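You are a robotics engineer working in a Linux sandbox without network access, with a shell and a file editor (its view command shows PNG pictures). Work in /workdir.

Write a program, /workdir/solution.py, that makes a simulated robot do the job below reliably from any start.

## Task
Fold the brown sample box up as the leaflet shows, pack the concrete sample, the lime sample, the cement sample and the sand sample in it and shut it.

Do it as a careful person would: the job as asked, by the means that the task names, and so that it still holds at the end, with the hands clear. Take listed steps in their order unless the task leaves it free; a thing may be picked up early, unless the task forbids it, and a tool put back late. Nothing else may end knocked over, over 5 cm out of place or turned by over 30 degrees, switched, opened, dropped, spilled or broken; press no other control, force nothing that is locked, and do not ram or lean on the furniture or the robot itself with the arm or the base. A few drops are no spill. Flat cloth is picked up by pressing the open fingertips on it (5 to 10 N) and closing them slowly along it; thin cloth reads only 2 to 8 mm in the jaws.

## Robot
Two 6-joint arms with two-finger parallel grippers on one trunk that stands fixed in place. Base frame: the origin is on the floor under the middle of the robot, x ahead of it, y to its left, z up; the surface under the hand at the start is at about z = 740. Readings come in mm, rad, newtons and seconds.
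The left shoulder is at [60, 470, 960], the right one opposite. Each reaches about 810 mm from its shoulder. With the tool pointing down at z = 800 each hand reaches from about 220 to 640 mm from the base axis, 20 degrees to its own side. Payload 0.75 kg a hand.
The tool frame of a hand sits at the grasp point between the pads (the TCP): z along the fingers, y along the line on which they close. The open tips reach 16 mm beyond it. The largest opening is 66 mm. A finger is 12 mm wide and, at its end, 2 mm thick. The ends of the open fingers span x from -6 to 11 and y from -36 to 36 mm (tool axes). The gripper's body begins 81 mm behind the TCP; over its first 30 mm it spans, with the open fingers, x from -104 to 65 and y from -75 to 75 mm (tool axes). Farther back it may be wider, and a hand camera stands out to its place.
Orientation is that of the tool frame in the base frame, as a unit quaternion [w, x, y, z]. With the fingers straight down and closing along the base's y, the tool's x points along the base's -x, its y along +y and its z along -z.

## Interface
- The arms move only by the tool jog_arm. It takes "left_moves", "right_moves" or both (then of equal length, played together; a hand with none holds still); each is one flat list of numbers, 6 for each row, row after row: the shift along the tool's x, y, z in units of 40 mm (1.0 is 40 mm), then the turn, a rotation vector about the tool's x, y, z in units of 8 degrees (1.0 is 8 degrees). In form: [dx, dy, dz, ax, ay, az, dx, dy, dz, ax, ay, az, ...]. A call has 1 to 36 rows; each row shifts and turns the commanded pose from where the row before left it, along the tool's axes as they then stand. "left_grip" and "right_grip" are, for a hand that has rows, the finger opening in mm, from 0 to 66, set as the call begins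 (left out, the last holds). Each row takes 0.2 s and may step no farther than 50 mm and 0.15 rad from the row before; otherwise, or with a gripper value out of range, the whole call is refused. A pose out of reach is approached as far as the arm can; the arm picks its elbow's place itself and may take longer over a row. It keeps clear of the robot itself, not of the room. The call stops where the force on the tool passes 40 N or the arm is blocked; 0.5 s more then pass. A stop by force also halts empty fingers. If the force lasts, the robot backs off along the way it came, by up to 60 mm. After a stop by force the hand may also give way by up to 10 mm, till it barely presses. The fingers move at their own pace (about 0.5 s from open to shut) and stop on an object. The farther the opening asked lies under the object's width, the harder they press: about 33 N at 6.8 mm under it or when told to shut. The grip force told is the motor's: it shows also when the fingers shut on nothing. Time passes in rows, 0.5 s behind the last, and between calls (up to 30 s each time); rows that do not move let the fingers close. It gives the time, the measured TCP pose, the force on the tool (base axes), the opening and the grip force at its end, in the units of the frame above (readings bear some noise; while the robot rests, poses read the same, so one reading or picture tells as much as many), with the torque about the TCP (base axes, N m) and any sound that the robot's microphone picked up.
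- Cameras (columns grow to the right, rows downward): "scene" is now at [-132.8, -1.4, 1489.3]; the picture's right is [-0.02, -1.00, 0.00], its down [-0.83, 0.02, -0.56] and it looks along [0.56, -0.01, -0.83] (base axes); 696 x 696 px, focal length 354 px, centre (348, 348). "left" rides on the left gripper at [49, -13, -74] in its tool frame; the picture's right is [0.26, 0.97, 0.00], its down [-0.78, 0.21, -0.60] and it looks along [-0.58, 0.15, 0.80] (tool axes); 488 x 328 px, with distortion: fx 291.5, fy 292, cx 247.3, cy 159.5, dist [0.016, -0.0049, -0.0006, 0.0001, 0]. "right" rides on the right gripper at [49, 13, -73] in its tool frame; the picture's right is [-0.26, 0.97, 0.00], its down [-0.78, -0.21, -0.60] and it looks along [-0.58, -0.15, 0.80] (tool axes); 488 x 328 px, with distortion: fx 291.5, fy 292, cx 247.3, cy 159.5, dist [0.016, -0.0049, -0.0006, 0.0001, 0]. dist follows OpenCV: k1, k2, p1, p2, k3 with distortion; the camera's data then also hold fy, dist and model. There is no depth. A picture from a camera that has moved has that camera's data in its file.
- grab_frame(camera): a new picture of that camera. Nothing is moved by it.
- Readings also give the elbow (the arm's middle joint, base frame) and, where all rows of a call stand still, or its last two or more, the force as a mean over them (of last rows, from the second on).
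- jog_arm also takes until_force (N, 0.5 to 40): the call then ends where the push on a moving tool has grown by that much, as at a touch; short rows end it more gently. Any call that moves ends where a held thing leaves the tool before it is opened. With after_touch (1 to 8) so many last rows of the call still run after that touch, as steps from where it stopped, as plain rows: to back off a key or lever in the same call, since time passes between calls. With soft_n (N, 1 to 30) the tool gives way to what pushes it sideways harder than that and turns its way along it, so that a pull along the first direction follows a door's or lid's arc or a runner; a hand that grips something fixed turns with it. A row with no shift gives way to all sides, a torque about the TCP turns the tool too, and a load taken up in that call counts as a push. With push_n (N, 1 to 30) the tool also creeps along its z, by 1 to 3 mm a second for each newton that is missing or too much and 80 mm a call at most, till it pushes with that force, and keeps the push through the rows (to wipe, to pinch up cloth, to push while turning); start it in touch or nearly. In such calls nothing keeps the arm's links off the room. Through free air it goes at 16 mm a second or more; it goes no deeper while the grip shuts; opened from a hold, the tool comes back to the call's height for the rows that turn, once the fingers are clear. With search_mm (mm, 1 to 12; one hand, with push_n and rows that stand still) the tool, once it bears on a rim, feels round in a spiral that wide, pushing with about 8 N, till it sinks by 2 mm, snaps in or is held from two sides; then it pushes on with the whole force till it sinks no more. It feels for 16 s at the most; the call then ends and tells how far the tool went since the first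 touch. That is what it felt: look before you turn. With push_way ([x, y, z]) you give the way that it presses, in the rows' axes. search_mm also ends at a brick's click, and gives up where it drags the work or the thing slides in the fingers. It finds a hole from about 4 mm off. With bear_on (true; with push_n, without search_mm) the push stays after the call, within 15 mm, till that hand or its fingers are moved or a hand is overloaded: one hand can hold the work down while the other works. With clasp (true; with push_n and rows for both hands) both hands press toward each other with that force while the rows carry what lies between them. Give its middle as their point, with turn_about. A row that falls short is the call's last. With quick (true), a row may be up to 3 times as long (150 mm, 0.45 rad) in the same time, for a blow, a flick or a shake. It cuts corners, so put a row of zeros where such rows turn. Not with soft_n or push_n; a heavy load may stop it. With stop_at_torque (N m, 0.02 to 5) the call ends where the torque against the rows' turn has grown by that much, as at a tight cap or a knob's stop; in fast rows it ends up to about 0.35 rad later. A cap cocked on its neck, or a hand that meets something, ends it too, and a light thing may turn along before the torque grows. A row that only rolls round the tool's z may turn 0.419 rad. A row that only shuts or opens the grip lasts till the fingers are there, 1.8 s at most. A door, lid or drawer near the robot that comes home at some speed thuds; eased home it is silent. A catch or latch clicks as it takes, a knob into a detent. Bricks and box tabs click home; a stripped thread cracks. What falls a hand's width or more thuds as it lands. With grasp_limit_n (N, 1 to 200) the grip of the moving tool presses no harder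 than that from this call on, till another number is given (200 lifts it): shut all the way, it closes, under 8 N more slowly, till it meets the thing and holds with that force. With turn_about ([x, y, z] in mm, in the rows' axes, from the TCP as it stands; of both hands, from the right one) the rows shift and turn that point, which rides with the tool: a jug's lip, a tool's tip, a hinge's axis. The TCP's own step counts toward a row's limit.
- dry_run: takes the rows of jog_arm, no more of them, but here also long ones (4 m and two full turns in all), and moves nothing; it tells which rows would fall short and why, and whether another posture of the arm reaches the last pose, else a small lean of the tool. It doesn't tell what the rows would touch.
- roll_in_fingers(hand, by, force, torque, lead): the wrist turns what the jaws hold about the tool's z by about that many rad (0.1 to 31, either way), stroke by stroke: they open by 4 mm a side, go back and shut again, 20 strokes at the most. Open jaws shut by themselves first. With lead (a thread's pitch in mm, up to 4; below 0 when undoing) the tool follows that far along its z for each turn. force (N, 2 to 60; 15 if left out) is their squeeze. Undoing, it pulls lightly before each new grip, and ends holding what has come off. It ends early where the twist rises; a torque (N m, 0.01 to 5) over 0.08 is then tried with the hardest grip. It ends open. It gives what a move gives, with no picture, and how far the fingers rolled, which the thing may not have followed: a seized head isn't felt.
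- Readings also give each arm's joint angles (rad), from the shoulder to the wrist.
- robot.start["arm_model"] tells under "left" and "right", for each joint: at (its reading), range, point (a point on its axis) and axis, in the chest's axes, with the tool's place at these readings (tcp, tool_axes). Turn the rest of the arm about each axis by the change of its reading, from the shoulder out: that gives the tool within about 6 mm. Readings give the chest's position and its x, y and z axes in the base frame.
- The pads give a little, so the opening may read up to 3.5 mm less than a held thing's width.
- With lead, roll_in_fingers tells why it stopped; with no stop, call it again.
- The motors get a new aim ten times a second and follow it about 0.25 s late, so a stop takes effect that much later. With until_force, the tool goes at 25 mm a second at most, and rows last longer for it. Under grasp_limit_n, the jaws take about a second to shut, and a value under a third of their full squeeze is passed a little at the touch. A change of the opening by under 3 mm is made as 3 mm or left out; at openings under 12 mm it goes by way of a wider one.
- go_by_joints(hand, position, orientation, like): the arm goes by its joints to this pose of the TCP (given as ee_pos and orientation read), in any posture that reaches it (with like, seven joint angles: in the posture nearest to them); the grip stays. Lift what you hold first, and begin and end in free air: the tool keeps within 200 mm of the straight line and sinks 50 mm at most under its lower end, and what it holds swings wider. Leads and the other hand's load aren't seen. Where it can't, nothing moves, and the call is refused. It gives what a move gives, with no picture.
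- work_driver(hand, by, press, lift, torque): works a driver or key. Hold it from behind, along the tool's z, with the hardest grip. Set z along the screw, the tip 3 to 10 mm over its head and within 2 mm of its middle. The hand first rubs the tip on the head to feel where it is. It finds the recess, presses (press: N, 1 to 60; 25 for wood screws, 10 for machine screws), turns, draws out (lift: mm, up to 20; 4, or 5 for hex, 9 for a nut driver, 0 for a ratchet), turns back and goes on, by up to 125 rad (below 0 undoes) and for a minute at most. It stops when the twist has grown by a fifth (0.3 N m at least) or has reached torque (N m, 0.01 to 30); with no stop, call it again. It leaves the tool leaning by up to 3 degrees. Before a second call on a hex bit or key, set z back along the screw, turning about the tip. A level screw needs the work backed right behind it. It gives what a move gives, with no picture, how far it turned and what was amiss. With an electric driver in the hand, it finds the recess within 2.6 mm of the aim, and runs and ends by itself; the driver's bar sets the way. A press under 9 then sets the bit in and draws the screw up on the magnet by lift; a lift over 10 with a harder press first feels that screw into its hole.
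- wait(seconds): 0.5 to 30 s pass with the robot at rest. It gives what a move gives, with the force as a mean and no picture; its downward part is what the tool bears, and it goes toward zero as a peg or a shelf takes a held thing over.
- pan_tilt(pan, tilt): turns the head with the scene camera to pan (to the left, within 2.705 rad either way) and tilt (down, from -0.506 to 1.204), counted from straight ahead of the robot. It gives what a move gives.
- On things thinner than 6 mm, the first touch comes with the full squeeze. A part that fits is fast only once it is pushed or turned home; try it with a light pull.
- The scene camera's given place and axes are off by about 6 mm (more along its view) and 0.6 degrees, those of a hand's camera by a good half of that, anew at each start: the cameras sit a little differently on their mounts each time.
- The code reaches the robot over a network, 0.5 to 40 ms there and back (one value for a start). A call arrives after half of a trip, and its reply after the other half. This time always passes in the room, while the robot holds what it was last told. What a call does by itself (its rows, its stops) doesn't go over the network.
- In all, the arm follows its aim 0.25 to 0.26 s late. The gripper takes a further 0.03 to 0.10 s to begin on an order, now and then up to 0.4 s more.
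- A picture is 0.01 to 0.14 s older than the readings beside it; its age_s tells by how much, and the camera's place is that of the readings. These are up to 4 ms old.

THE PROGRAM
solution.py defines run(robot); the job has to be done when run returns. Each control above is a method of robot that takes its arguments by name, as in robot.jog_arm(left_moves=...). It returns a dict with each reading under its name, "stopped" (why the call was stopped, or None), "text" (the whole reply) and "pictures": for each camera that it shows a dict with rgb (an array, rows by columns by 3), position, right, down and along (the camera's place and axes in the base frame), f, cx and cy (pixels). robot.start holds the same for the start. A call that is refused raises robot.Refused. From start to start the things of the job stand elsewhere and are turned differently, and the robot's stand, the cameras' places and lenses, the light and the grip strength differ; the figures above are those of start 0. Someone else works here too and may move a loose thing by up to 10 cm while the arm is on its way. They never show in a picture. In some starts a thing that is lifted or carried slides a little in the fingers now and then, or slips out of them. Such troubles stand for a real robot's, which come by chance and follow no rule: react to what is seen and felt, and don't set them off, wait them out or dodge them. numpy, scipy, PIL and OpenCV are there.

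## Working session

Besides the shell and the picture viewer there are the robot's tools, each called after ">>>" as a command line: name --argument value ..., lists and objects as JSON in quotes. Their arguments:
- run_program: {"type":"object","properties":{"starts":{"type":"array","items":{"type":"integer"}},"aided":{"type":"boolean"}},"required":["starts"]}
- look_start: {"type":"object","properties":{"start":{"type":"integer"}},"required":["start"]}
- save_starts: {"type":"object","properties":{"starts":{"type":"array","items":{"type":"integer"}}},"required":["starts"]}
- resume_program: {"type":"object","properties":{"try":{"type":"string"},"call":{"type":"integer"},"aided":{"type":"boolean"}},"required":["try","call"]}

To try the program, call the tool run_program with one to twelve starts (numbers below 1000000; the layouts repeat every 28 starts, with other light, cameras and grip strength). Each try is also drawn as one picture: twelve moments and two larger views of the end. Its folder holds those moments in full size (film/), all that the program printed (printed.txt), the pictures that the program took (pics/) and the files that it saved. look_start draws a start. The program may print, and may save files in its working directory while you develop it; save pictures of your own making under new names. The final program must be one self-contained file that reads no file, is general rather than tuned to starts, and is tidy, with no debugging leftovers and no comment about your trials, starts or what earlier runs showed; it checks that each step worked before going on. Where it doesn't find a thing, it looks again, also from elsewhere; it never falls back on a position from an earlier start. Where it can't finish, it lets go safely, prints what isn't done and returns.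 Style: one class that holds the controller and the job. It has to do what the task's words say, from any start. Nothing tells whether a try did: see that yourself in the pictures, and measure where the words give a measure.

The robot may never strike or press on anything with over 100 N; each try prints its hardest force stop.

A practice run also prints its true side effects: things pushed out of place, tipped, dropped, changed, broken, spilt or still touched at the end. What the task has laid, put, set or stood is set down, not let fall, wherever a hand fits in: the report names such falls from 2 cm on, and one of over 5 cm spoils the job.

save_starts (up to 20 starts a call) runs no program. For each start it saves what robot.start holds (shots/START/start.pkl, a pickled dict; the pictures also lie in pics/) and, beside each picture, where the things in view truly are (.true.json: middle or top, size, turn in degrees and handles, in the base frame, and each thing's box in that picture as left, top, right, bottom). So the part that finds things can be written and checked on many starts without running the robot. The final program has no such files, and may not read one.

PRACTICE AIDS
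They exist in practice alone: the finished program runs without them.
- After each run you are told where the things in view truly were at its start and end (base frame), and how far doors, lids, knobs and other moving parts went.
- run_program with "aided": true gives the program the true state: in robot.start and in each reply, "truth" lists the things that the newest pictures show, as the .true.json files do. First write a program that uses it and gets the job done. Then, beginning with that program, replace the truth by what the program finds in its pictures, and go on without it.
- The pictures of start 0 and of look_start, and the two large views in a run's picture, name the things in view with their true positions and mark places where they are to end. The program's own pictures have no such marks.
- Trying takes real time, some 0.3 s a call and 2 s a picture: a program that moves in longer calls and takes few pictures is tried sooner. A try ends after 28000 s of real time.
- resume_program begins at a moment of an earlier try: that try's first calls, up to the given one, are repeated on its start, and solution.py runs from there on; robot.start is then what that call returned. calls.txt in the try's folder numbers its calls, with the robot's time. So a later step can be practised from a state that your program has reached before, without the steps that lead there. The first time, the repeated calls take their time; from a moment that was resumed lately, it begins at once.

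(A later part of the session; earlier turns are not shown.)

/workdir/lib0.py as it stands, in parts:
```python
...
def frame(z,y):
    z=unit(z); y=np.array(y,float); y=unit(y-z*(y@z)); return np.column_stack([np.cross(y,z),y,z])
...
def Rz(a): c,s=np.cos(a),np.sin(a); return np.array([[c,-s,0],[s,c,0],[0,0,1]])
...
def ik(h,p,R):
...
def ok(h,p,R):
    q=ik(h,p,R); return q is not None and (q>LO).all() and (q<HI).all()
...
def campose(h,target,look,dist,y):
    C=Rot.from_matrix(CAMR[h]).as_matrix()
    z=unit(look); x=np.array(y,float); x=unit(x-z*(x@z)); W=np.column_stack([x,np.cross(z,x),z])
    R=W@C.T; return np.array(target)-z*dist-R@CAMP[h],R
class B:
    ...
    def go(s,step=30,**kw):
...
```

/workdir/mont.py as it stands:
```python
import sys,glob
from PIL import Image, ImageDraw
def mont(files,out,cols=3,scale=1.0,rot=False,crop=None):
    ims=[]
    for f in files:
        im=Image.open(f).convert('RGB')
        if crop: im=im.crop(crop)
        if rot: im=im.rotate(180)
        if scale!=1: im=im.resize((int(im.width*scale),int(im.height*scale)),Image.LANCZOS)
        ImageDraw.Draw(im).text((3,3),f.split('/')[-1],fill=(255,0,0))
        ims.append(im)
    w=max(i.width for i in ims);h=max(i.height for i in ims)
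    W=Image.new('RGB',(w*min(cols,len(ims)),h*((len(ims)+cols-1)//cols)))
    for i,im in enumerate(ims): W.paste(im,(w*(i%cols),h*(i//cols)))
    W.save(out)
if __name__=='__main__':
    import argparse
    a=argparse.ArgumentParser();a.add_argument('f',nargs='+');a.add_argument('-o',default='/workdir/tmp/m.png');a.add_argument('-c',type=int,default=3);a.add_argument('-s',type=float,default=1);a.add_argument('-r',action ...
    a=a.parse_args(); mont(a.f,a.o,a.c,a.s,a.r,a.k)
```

>>> run_program --starts '[0]'

```text
start 0: the program ran to its end; ended at 38 s after 34 calls; force stops 0; side effects: none; picture: runs/004_start0/film.png
truly, at the start (base frame, mm): brown sample box middle [389.0, -81.0, 741.0], turned -6.0 degrees; concrete sample middle [363.0, -315.0, 754.0], turned 24.0 degrees; brown sample box inside top [390.0, -79.0, 743.0], turned -6.0 degrees; lime sample middle [431.0, 248.0, 756.0], turned 72.0 degrees; cement sample middle [579.0, -413.0, 756.0], turned -174.0 degrees; sand sample middle [308.0, 218.0, 756.0], turned -118.0 degrees; brown sample box back wall middle [399.0, 12.0, 741.0], turned to -0.0 degrees (shut 90.0, open 0.0); brown sample box lid middle [407.0, 100.0, 741.0], turned to 0.0 degrees (shut 90.0, open 0.0); brown sample box left back ear middle [286.0, 23.0, 741.0], turned to 0.0 degrees (shut 90.0, open 0.0); brown sample box left lid wing middle [305.0, 113.0, 741.0], turned to 0.0 degrees (shut 90.0, open 0.0); brown sample box inner wall middle [375.0, -223.0, 741.0], turned to 0.0 degrees (shut 90.0, open 0.0); brown sample box wall top middle [378.0, -198.0, 741.0], turned to -0.0 degrees (shut 90.0, open 0.0); brown sample box front wall middle [380.0, -174.0, 741.0], turned to -0.0 degrees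 (shut 90.0, open 0.0); brown sample box left front ear middle [268.0, -164.0, 741.0], turned to -0.0 degrees (shut 90.0, open 0.0); brown sample box left side middle [277.0, -70.0, 741.0], turned to 0.0 degrees (shut 90.0, open 0.0); brown sample box lid flap middle [416.0, 183.0, 741.0], turned to 0.0 degrees (shut 90.0, open 0.0)
truly, at the end (base frame, mm): brown sample box middle [389.0, -81.0, 741.0], turned -6.0 degrees; concrete sample middle [363.0, -315.0, 754.0], turned 24.0 degrees; brown sample box inside top [390.0, -79.0, 743.0], turned -6.0 degrees; lime sample middle [431.0, 248.0, 756.0], turned 72.0 degrees; cement sample middle [579.0, -413.0, 756.0], turned -174.0 degrees; sand sample middle [308.0, 218.0, 756.0], turned -118.0 degrees; brown sample box inner wall middle [375.0, -223.0, 741.0], turned to 0.0 degrees (shut 90.0, open 0.0); brown sample box wall top middle [378.0, -198.0, 741.0], turned to -0.0 degrees (shut 90.0, open 0.0); brown sample box lid flap middle [416.0, 183.0, 741.0], turned to 0.0 degrees (shut 90.0, open 0.0); brown sample box front wall middle [380.0, -174.0, 741.0], turned to -0.0 degrees (shut 90.0, open 0.0); brown sample box left front ear middle [268.0, -164.0, 741.0], turned to -0.0 degrees (shut 90.0, open 0.0); brown sample box right front ear middle [492.0, -187.0, 741.0], turned to -0.0 degrees (shut 90.0, open 0.0); brown sample box left lid wing middle [305.0, 113.0, 741.0], turned to 0.0 degrees (shut 90.0, open 0.0); brown sample box lid middle [407.0, 100.0, 741.0], turned to 0.0 degrees (shut 90.0, open 0.0); brown sample box left side middle [277.0, -70.0, 741.0], turned to 0.0 degrees (shut 90.0, open 0.0); brown sample box right side middle [502.0, -92.0, 741.0], turned to 0.0 degrees (shut 90.0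, open 0.0)
truly, parts that move: brown sample box back wall turns from 90 (shut) to 0 (open) degrees: -0 at the start, -0 to -0 on the way, -0 at the end; brown sample box lid turns from 90 (shut) to 0 (open) degrees: 0 at the start, 0 to 0 on the way, 0 at the end; brown sample box left back ear turns from 90 (shut) to 0 (open) degrees: 0 at the start, 0 to 0 on the way, 0 at the end; brown sample box left lid wing turns from 90 (shut) to 0 (open) degrees: 0 at the start, 0 to 0 on the way, 0 at the end; brown sample box inner wall turns from 90 (shut) to 0 (open) degrees: 0 at the start, 0 to 0 on the way, 0 at the end; brown sample box wall top turns from 90 (shut) to 0 (open) degrees: -0 at the start, -0 to -0 on the way, -0 at the end; brown sample box front wall turns from 90 (shut) to 0 (open) degrees: -0 at the start, -0 to -0 on the way, -0 at the end; brown sample box left front ear turns from 90 (shut) to 0 (open) degrees: -0 at the start, -0 to -0 on the way, -0 at the end
left cmd [ 350.  400. 1000.] err [ 0.6 -0.3 -2.8] [-0.8  0.6  0.3] [6.3, -1.6, 1.4] None 
right cmd [ 350. -400. 1000.] err [-0.5  0.7 -2.1] [ 0.2  0.6 -0.1] [5.3, 0.8, 1.0] None 
left 0.14 0.75 200
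UNREACH left [704.91 186.05 988.78] None
left 0.14 0.47 180
left cmd [688.1 183.  902.8] err [-2.6  1.4 -2.5] [-0.5  0.7  0.5] [-13.2, 5.1, -1.2] None 
left 0.38 0.75 200
UNREACH left [695.55  87.65 988.78] None
left 0.38 0.47 200
UNREACH left [661.39  91.01 910.38] None
left cmd [ 350.  400. 1000.] err [ 1.7 -1.5 -1.5] [-1.  -0.1 -0.1] [6.2, -1.9, 0.5] None 
right 0.86 0.75 200
UNREACH right [ 672.34 -162.68  991.41] None
right 0.86 0.47 165
right cmd [ 669.8 -153.7  899.1] err [ -0.4  -0.8 -11. ] [-0.3  1.1 -0.2] [9.7, 5.0, -0.9] None 
right 0.62 0.75 200
UNREACH right [681.7  -64.28 991.41] None
right 0.62 0.47 200
UNREACH right [647.54 -60.92 913.01] None
right cmd [ 350. -400. 1000.] err [ 2.4  0.8 -2.2] [0.2 0.  0.1] [5.0, 1.9, 0.3] None 
right cmd [ 341.  -217.2  831.4] err [-1.8 -1.5  2.3] [-0.2  0.1 -0.2] [-3.4, -2.0, 0.4] None 
right cmd [ 261.  -197.2  831.4] err [ 1.6  0.  -3.4] [-0.3  0.1  0. ] [4.6, 2.7, -3.6] None 
right cmd [ 431.  -217.2  831.4] err [-2.7 -0.1  0.9] [ 0.2  0.1 -0.3] [-6.2, -2.3, 0.5] None 
right cmd [ 351.  -127.2  831.4] err [-0.1 -1.5 -7.8] [-0.9  0.7  0.5] [6.3, 6.3, -4.0] None 
right cmd [ 350. -400. 1000.] err [-0.1  2.2 -3.6] [0.5 0.3 0. ] [4.2, 0.4, -0.1] None 
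left cmd [370.8 177.  830.4] err [-2.5  0.8  2.5] [0.2 0.3 0.2] [-5.5, 3.1, 1.1] None 
left cmd [270.8  87.  830.4] err [-1.7  1.2 -4.6] [ 1.   0.5 -0.1] [2.6, -3.2, -2.8] None 
left cmd [450.8  87.  830.4] err [-1.   0.1  2. ] [-0.4  0.2  0.3] [-7.9, 7.0, 1.0] None 
left cmd [360.8  47.  830.4] err [-1.   0.5 -8.6] [ 0.7  0.7 -0.4] [8.4, -8.8, -2.8] None 
left cmd [ 350.  400. 1000.] err [ 0.5 -2.4 -3.9] [-1.   0.3  0.3] [4.9, -0.9, 0.3] None
```

```bash
cd /workdir && ls runs/004_start0/pics/*.png | tr '\n' ' '; python3 mont.py -r -c 4 $(ls runs/004_start0/pics/*.png | grep -v -e 000_ -e scene); python3 -c "
import cv2,scipy,numpy;print(cv2.__version__,scipy.__version__,numpy.__version__)
import importlib
for m in ('mujoco','matplotlib','numba','torch','skimage','sklearn'):
    print(m, importlib.util.find_spec(m) is not None)"
```

```text
runs/004_start0/pics/000_left.png runs/004_start0/pics/000_right.png runs/004_start0/pics/000_scene.png runs/004_start0/pics/002_left.png runs/004_start0/pics/005_left.png runs/004_start0/pics/006_left.png runs/004_start0/pics/007_left.png runs/004_start0/pics/009_right.png runs/004_start0/pics/012_right.png runs/004_start0/pics/013_right.png runs/004_start0/pics/014_right.png runs/004_start0/pics/018_right.png runs/004_start0/pics/020_right.png runs/004_start0/pics/022_right.png runs/004_start0/pics/024_right.png runs/004_start0/pics/028_left.png runs/004_start0/pics/030_left.png runs/004_start0/pics/033_left.png runs/004_start0/pics/035_left.png runs/004_start0/pics/039_left.png runs/004_start0/pics/040_scene.png 4.12.0 1.16.1 2.3.5
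mujoco True
matplotlib False
numba False
torch False
skimage False
sklearn False
```

View /workdir/tmp/m.png

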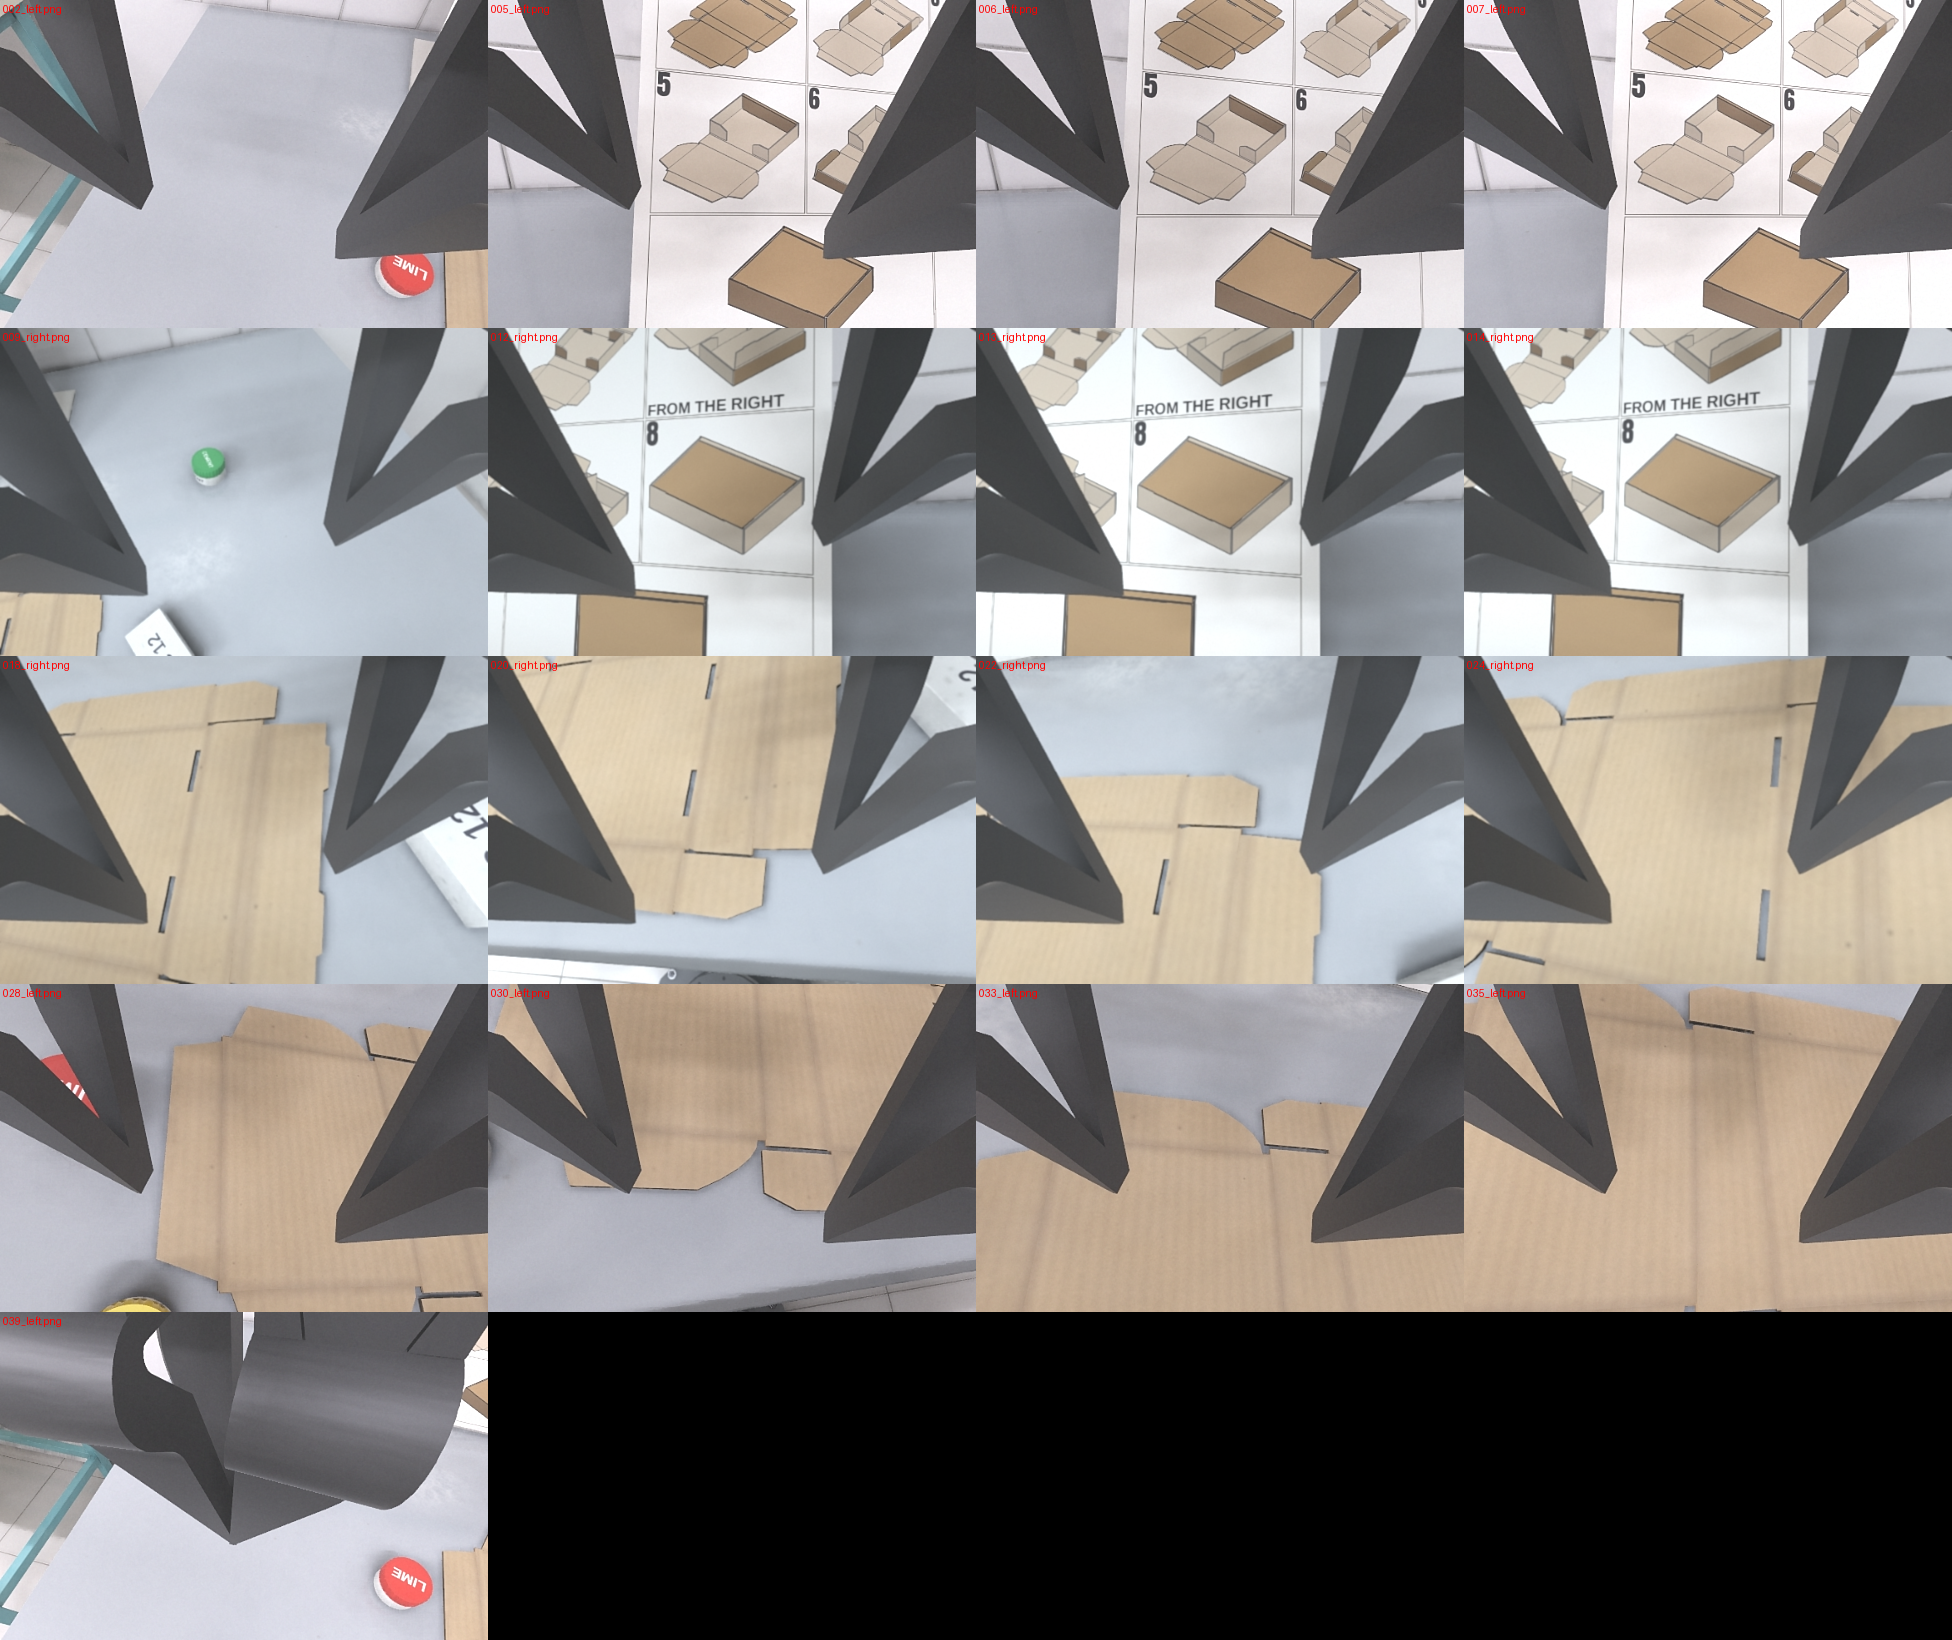

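```bash
cd /workdir && python3 - <<'E'
from PIL import Image
def c(f,box,s):
    im=Image.open(f).rotate(180).crop(box); return im.resize((int(im.width*s),int(im.height*s)),Image.BICUBIC)
a='runs/003_start0/pics/';b='runs/004_start0/pics/'
L=[c(a+'011_left.png',(120,10,420,220),3),c(a+'004_left.png',(180,90,370,270),4),c(b+'005_left.png',(160,0,430,210),3),c(b+'012_right.png',(20,0,330,230),3)]
W=Image.new('RGB',(1860,1440))
for i,im in enumerate(L): W.paste(im,(930*(i%2),720*(i//2)))
W.save('tmp/m.png')
E
python3 -c "import mujoco; print(mujoco.__version__)"
```

```text
3.10.0
```

View /workdir/tmp/m.png

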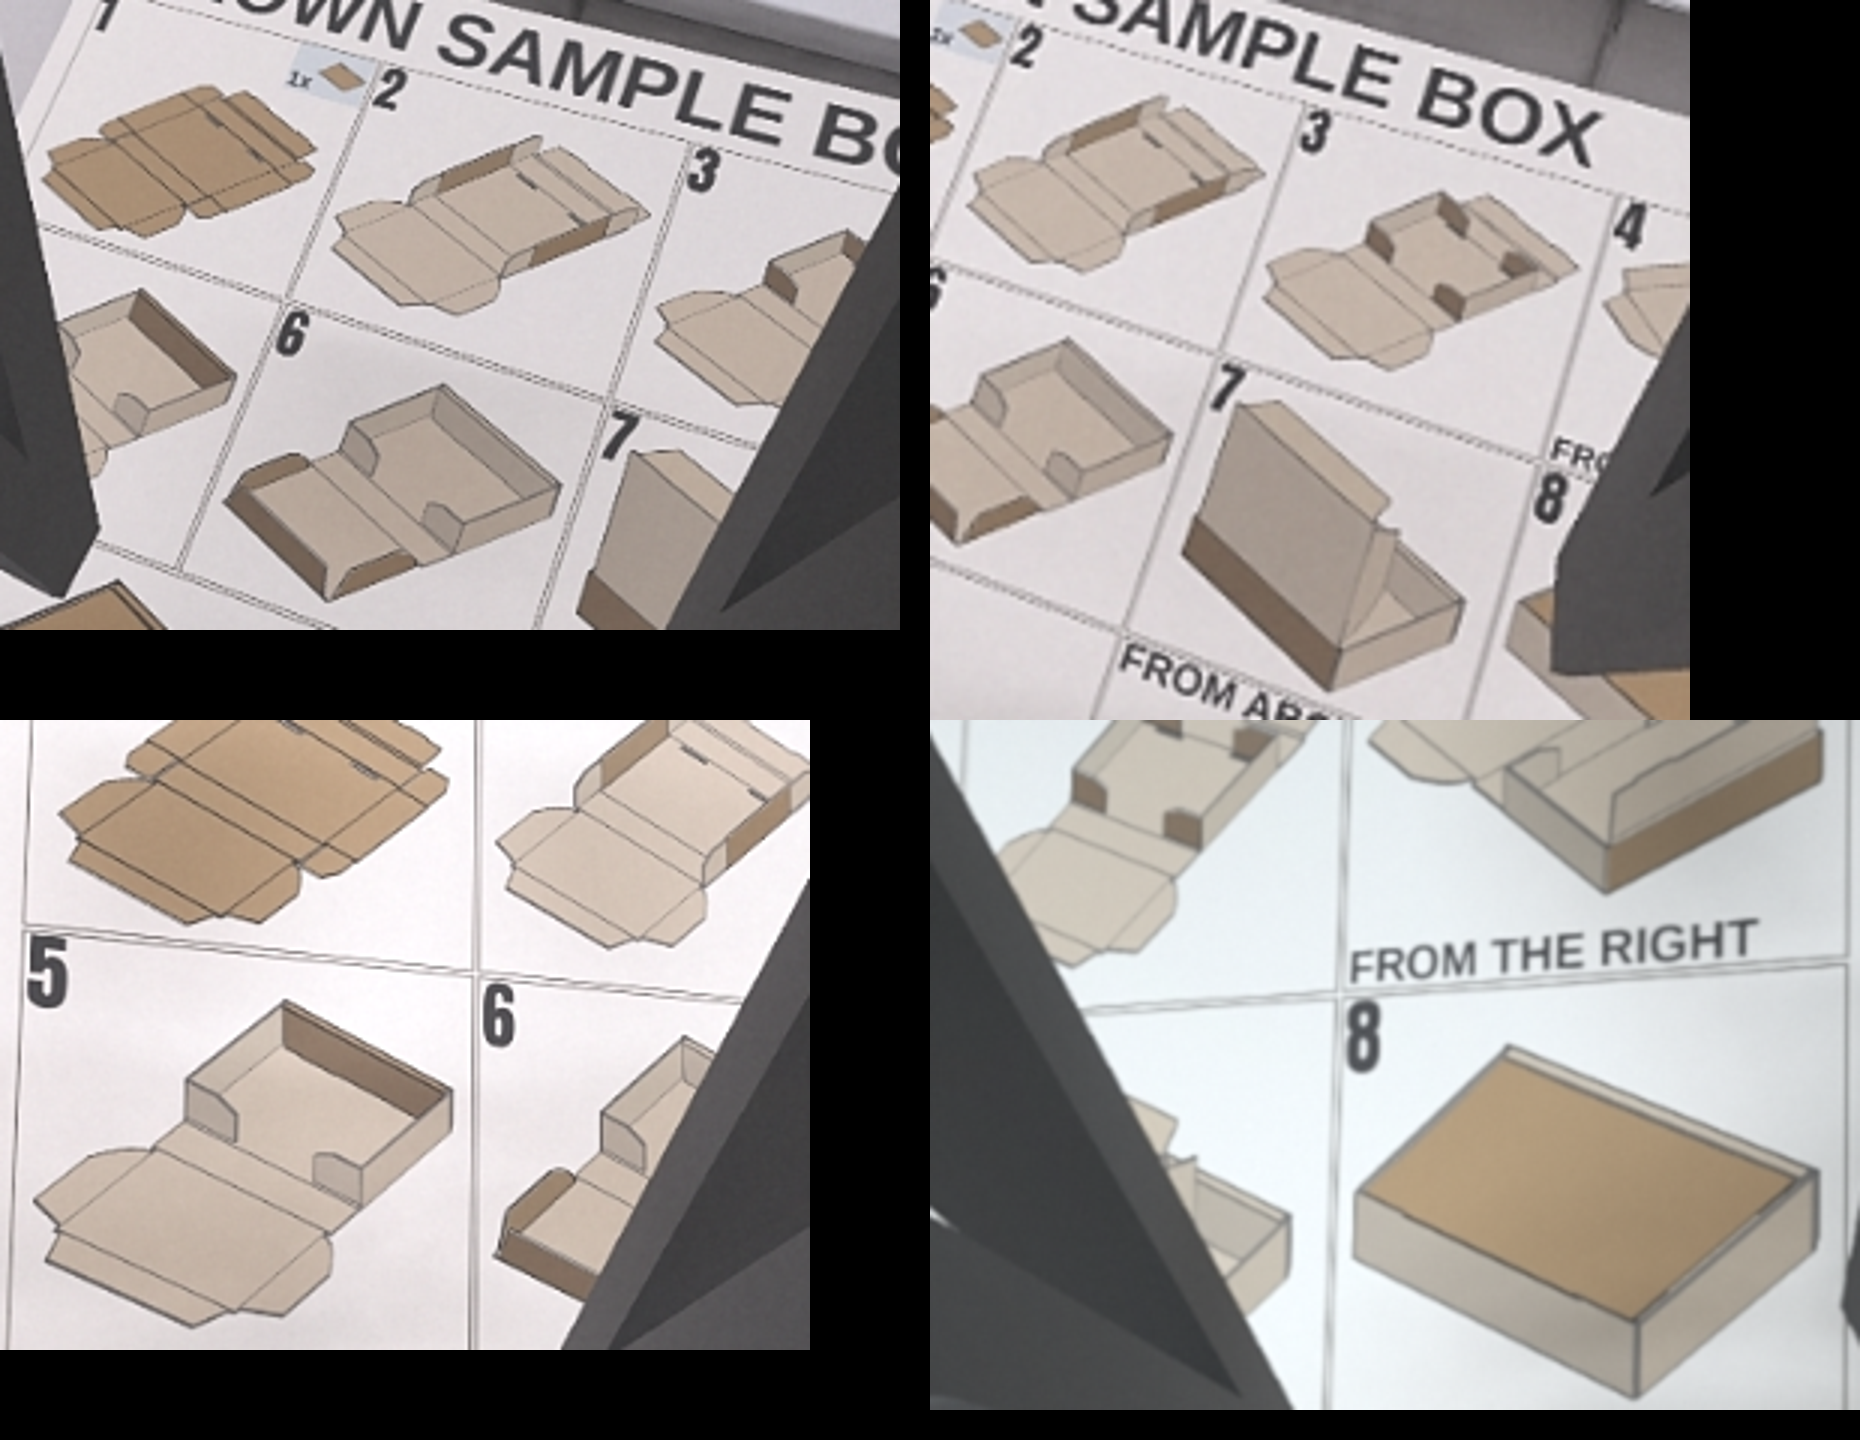

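```bash
cd /workdir && cat > tmp/geo.py <<'E'
import json,glob,numpy as np,collections
np.set_printoptions(precision=2,suppress=True,linewidth=150)
acc=collections.defaultdict(list)
for s in range(28):
    T={}
    for f in glob.glob(f'shots/{s}/pics/*.true.json'):
        for t in json.load(open(f))['things']: T[t['name'].replace('brown sample box','').strip()]=t
    c=np.array(T['']['centre'][:2]);
    a=np.array(T['lid flap']['pivot'][:2])-np.array(T['inner wall']['pivot'][:2]) if 'lid flap' in T and 'inner wall' in T else None
    if a is None: continue
    v=a/np.linalg.norm(a);u=np.array([v[1],-v[0]]);M=np.array([u,v])
    for n,t in T.items():
        if 'sample' in n: continue
        for k in('centre','pivot','top'):
            if k in t: acc[n,k].append(M@(np.array(t[k][:2])-c))
        if 'handles' in t: acc[n,'h'].append(M@(np.array(t['handles'][0][:2])-c))
for k in sorted(acc): print(k,np.mean(acc[k],0),np.std(acc[k],0),len(acc[k]))
E
python3 tmp/geo.py
```

```text
('', 'centre') [0. 0.] [0. 0.] 18
('back wall', 'centre') [ 0.13 93.35] [0.32 0.34] 15
('back wall', 'pivot') [ 0.21 71.82] [0.33 0.36] 15
('front wall', 'centre') [  0.16 -93.14] [0.39 0.4 ] 18
('front wall', 'pivot') [  0.11 -71.6 ] [0.33 0.39] 18
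('inner wall', 'centre') [   0.07 -142.6 ] [0.31 0.39] 18
('inner wall', 'h') [   0.02 -155.75] [0.39 0.35] 18
('inner wall', 'pivot') [   0.12 -121.17] [0.28 0.44] 18
('inside', 'top') [0.15 1.95] [0.38 0.33] 18
('left back ear', 'centre') [-112.89   92.91] [0.3  0.22] 6
('left back ear', 'h') [-103.78  110.9 ] [0.24 0.46] 6
('left back ear', 'pivot') [-113.63   68.42] [0.27 0.43] 6
('left front ear', 'centre') [-112.75  -95.09] [0.4  0.39] 14
('left front ear', 'h') [-104.16 -116.09] [0.4  0.38] 14
('left front ear', 'pivot') [-113.48  -68.13] [0.35 0.39] 14
('left lid wing', 'centre') [-103.28  184.22] [0.46 0.37] 11
('left lid wing', 'h') [-113.91  193.74] [0.52 0.31] 11
('left lid wing', 'pivot') [-86.84 181.48] [0.45 0.44] 11
('left side', 'centre') [-113.26    0.21] [0.42 0.43] 6
('left side', 'pivot') [-91.4   0.2] [0.3  0.46] 6
('lid', 'centre') [ -0.02 181.31] [0.43 0.36] 18
('lid', 'pivot') [  0.08 114.79] [0.33 0.37] 18
('lid flap', 'centre') [ -0.06 264.97] [0.41 0.3 ] 18
('lid flap', 'h') [  0.1  274.71] [0.43 0.37] 18
('lid flap', 'pivot') [  0.12 247.74] [0.28 0.35] 18
('right back ear', 'centre') [113.04  92.72] [0.41 0.39] 8
('right back ear', 'h') [108.93 110.69] [0.34 0.41] 8
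('right back ear', 'pivot') [113.96  68.12] [0.29 0.25] 8
('right front ear', 'centre') [113.22 -95.41] [0.32 0.4 ] 11
('right front ear', 'h') [ 108.73 -116.07] [0.44 0.37] 11
('right front ear', 'pivot') [113.85 -68.19] [0.36 0.43] 11
('right lid wing', 'centre') [103.07 184.19] [0.41 0.19] 13
('right lid wing', 'h') [113.96 193.75] [0.24 0.39] 13
('right lid wing', 'pivot') [ 86.96 181.34] [0.43 0.29] 13
('right side', 'centre') [113.37  -0.14] [0.38 0.37] 7
('right side', 'pivot') [91.57 -0.13] [0.42 0.32] 7
('wall top', 'centre') [   0.02 -118.05] [0.36 0.28] 17
('wall top', 'pivot') [   0.24 -114.48] [0.3  0.42] 17
```

```bash
cd /workdir && cat lib0.py > solution.py; cat >> solution.py <<'E'
def run(robot):
    b=B(robot)
    D=frame([0,0,-1],[0,1,0])
    P=np.array([400,-120,930.])
    b.go(right=(P,D),left=(np.array([350,300,1000.]),D))
    p,R=campose('left',P+[0,0,35],[0,-1,-0.02],230,[1,0,0])
    print(p,R,ik('left',p,R))
    b.go(left=(p,R))
    log=[]
    for g in(66,0):
      for a in ((0,45,90,135,180) if g else (180,135,90,45,0)):
        b.go(right=(P,Rz(np.radians(a-0))@D) if ok('right',P,Rz(np.radians(a))@D) else (P,D),right_grip=g)
        r=robot.grab_frame(camera='left')
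        log.append((b.last,r))
    pickle.dump(log,open('grip.pkl','wb'))
E
```

```text
(no output)
```

>>> run_program --starts '[0]'

```text
start 0: the program ran to its end; ended at 24 s after 22 calls; force stops 0; side effects: none; picture: runs/005_start0/film.png
truly, at the start (base frame, mm): brown sample box middle [389.0, -81.0, 741.0], turned -6.0 degrees; concrete sample middle [363.0, -315.0, 754.0], turned 24.0 degrees; brown sample box inside top [390.0, -79.0, 743.0], turned -6.0 degrees; lime sample middle [431.0, 248.0, 756.0], turned 72.0 degrees; cement sample middle [579.0, -413.0, 756.0], turned -174.0 degrees; sand sample middle [308.0, 218.0, 756.0], turned -118.0 degrees; brown sample box back wall middle [399.0, 12.0, 741.0], turned to -0.0 degrees (shut 90.0, open 0.0); brown sample box lid middle [407.0, 100.0, 741.0], turned to 0.0 degrees (shut 90.0, open 0.0); brown sample box left back ear middle [286.0, 23.0, 741.0], turned to 0.0 degrees (shut 90.0, open 0.0); brown sample box left lid wing middle [305.0, 113.0, 741.0], turned to 0.0 degrees (shut 90.0, open 0.0); brown sample box inner wall middle [375.0, -223.0, 741.0], turned to 0.0 degrees (shut 90.0, open 0.0); brown sample box wall top middle [378.0, -198.0, 741.0], turned to -0.0 degrees (shut 90.0, open 0.0); brown sample box front wall middle [380.0, -174.0, 741.0], turned to -0.0 degrees (shut 90.0, open 0.0); brown sample box left front ear middle [268.0, -164.0, 741.0], turned to -0.0 degrees (shut 90.0, open 0.0); brown sample box left side middle [277.0, -70.0, 741.0], turned to 0.0 degrees (shut 90.0, open 0.0); brown sample box lid flap middle [416.0, 183.0, 741.0], turned to 0.0 degrees (shut 90.0, open 0.0)
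truly, at the end (base frame, mm): brown sample box middle [389.0, -81.0, 741.0], turned -6.0 degrees; concrete sample middle [363.0, -315.0, 754.0], turned 24.0 degrees; brown sample box inside top [390.0, -79.0, 743.0], turned -6.0 degrees; lime sample middle [431.0, 248.0, 756.0], turned 72.0 degrees; cement sample middle [579.0, -413.0, 756.0], turned -174.0 degrees; sand sample middle [308.0, 218.0, 756.0], turned -118.0 degrees; brown sample box front wall middle [380.0, -174.0, 741.0], turned to -0.0 degrees (shut 90.0, open 0.0); brown sample box wall top middle [378.0, -198.0, 741.0], turned to -0.0 degrees (shut 90.0, open 0.0); brown sample box inner wall middle [375.0, -223.0, 741.0], turned to 0.0 degrees (shut 90.0, open 0.0); brown sample box right side middle [502.0, -92.0, 741.0], turned to 0.0 degrees (shut 90.0, open 0.0); brown sample box right front ear middle [492.0, -187.0, 741.0], turned to -0.0 degrees (shut 90.0, open 0.0); brown sample box back wall middle [399.0, 12.0, 741.0], turned to -0.0 degrees (shut 90.0, open 0.0); brown sample box left side middle [277.0, -70.0, 741.0], turned to 0.0 degrees (shut 90.0, open 0.0); brown sample box left front ear middle [268.0, -164.0, 741.0], turned to -0.0 degrees (shut 90.0, open 0.0); brown sample box lid middle [407.0, 100.0, 741.0], turned to 0.0 degrees (shut 90.0, open 0.0); brown sample box right back ear middle [511.0, 0.0, 741.0], turned to 0.0 degrees (shut 90.0, open 0.0)
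truly, parts that move: brown sample box back wall turns from 90 (shut) to 0 (open) degrees: -0 at the start, -0 to -0 on the way, -0 at the end; brown sample box lid turns from 90 (shut) to 0 (open) degrees: 0 at the start, 0 to 0 on the way, 0 at the end; brown sample box left back ear turns from 90 (shut) to 0 (open) degrees: 0 at the start, 0 to 0 on the way, 0 at the end; brown sample box left lid wing turns from 90 (shut) to 0 (open) degrees: 0 at the start, 0 to 0 on the way, 0 at the end; brown sample box inner wall turns from 90 (shut) to 0 (open) degrees: 0 at the start, 0 to 0 on the way, 0 at the end; brown sample box wall top turns from 90 (shut) to 0 (open) degrees: -0 at the start, -0 to -0 on the way, -0 at the end; brown sample box front wall turns from 90 (shut) to 0 (open) degrees: -0 at the start, -0 to -0 on the way, -0 at the end; brown sample box left front ear turns from 90 (shut) to 0 (open) degrees: -0 at the start, -0 to -0 on the way, -0 at the end
left cmd [ 350.  300. 1000.] err [ 0.4  0.  -2.7] [0.  0.7 0.3] [6.0, -3.8, 1.2] None 
right cmd [ 400. -120.  930.] err [-0.2 -3.4  1.6] [-0.2  0.1 -0.2] [-5.6, -6.3, -0.9] None 
[400.11  20.42 964.21] [[ 0.26  0.97  0.  ]
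 [ 0.59 -0.16 -0.79]
 [-0.76  0.2  -0.61]] [-0.71  0.41  1.59 -1.05  0.76  1.78]
left cmd [400.1  20.4 964.2] err [-0.5  4.1  1.4] [ 0.3 -0.1  0.4] [-5.3, 5.7, -0.6] None 
right cmd [ 400. -120.  930.] err [ 0.3 -2.2  1.6] [-0.1  0.  -0.2] [-3.7, -4.0, -0.3] None 
right cmd [ 400. -120.  930.] err [ 0.  -0.4  0.7] [-0.2  0.2 -0.2] [-2.2, -2.2, 0.5] None 
right cmd [ 400. -120.  930.] err [ 0.3 -1.1 -0.7] [-0.3  0.  -0.5] [-2.4, -3.1, 0.5] None 
right cmd [ 400. -120.  930.] err [ 0.5 -0.7 -0.4] [-0.1  0.  -0.3] [-2.4, -2.2, -0.3] None 
right cmd [ 400. -120.  930.] err [ 0.6 -0.6 -0.4] [-0.2  0.  -0.5] [-0.1, 0.3, 1.5] None 
right cmd [ 400. -120.  930.] err [ 0.8 -0.3 -0.2] [-0.1 -0.1  0. ] [-2.4, -2.5, -1.6] None 
right cmd [ 400. -120.  930.] err [ 0.3 -0.4  0.4] [-0.2  0.2  0.2] [-4.5, -4.1, -1.0] None 
right cmd [ 400. -120.  930.] err [ 0.7 -0.2  0.1] [-0.2  0.   0.2] [-0.9, -0.7, -0.2] None 
right cmd [ 400. -120.  930.] err [0.8 0.  0.1] [-0.1 -0.   0.3] [-0.3, -0.7, 1.0] None 
right cmd [ 400. -120.  930.] err [ 0.7  0.1 -0.4] [-0.1  0.   0. ] [0.9, 2.8, 1.2] None
```

```bash
cd /workdir && d=$(ls -d runs/* | tail -1); ls $d; python3 mont.py -c 3 -s 1.3 $(ls $d/pics/*.png | grep -v -e 000_ -e scene); MUJOCO_GL=osmesa python3 -c "
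import mujoco
m=mujoco.MjModel.from_xml_string('<mujoco><worldbody><geom size=\"1\"/></worldbody></mujoco>')
r=mujoco.Renderer(m,100,100);print('ok')" 2>&1 | tail -1
```

```text
calls.txt
film
film.png
grip.pkl
pics
printed.txt
solution.py
AttributeError: 'NoneType' object has no attribute 'glGetError'
```

View /workdir/tmp/m.png

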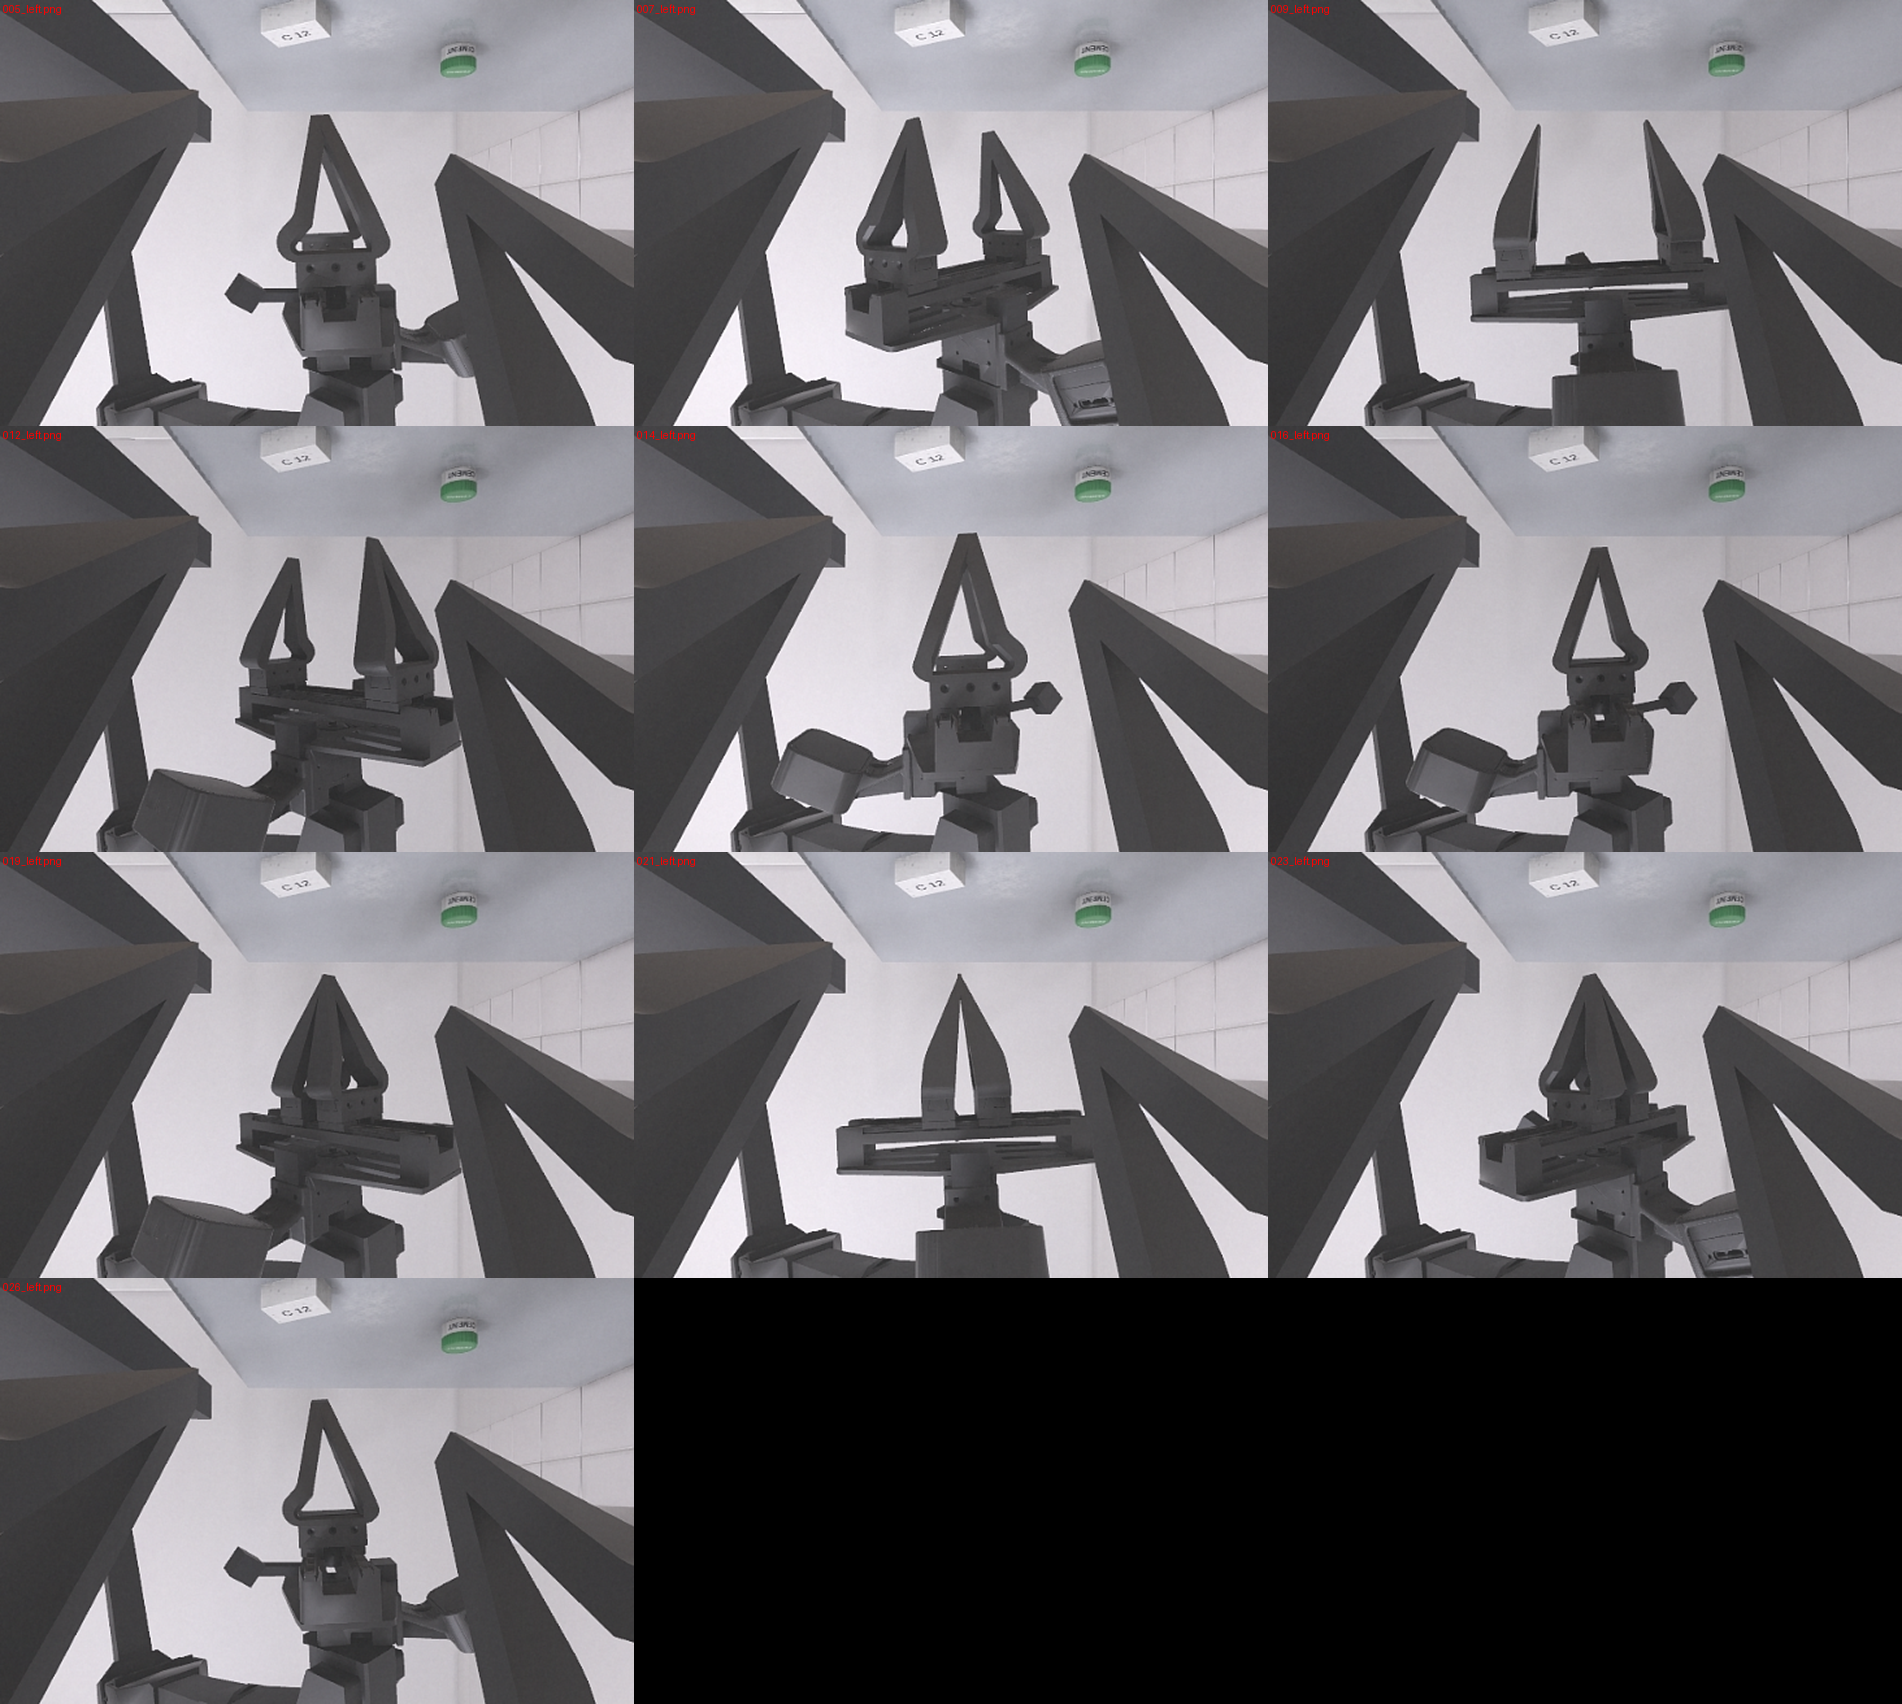

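```bash
cd /workdir && cat > tmp/ortho.py <<'E'
import pickle,numpy as np,cv2,json
def proj(c,P):
    d=P-c['position'];z=d@c['along'];return np.stack([c['cx']+c['f']*(d@c['right'])/z,c['cy']+c['f']*(d@c['down'])/z],-1)
T=[]
for s in range(28):
    c=pickle.load(open(f'shots/{s}/start.pkl','rb'))['pictures']['scene']
    X,Y=np.meshgrid(np.arange(900,50,-3.),np.arange(700,-700,-3.),indexing='ij')
    uv=proj(c,np.stack([X,Y,X*0+740],-1)).astype(np.float32)
    im=cv2.remap(c['rgb'],uv[...,0],uv[...,1],cv2.INTER_LINEAR)
    im=cv2.convertScaleAbs(im,alpha=150/np.median(im))
    for x in range(100,900,100): cv2.line(im,(0,(900-x)//3),(12,(900-x)//3),(255,0,0));cv2.line(im,(228,(900-x)//3),(238,(900-x)//3),(255,0,0));cv2.putText(im,str(x),(14,(900-x)//3+4),0,0.35,(255,0,0))
    cv2.putText(im,str(s),(420,20),0,0.7,(255,255,0),2)
    T.append(im)
cv2.imwrite('tmp/m.png',np.vstack([np.hstack(T[i*4:i*4+4]) for i in range(7)])[...,::-1])
E
python3 tmp/ortho.py
```

```text
(no output)
```

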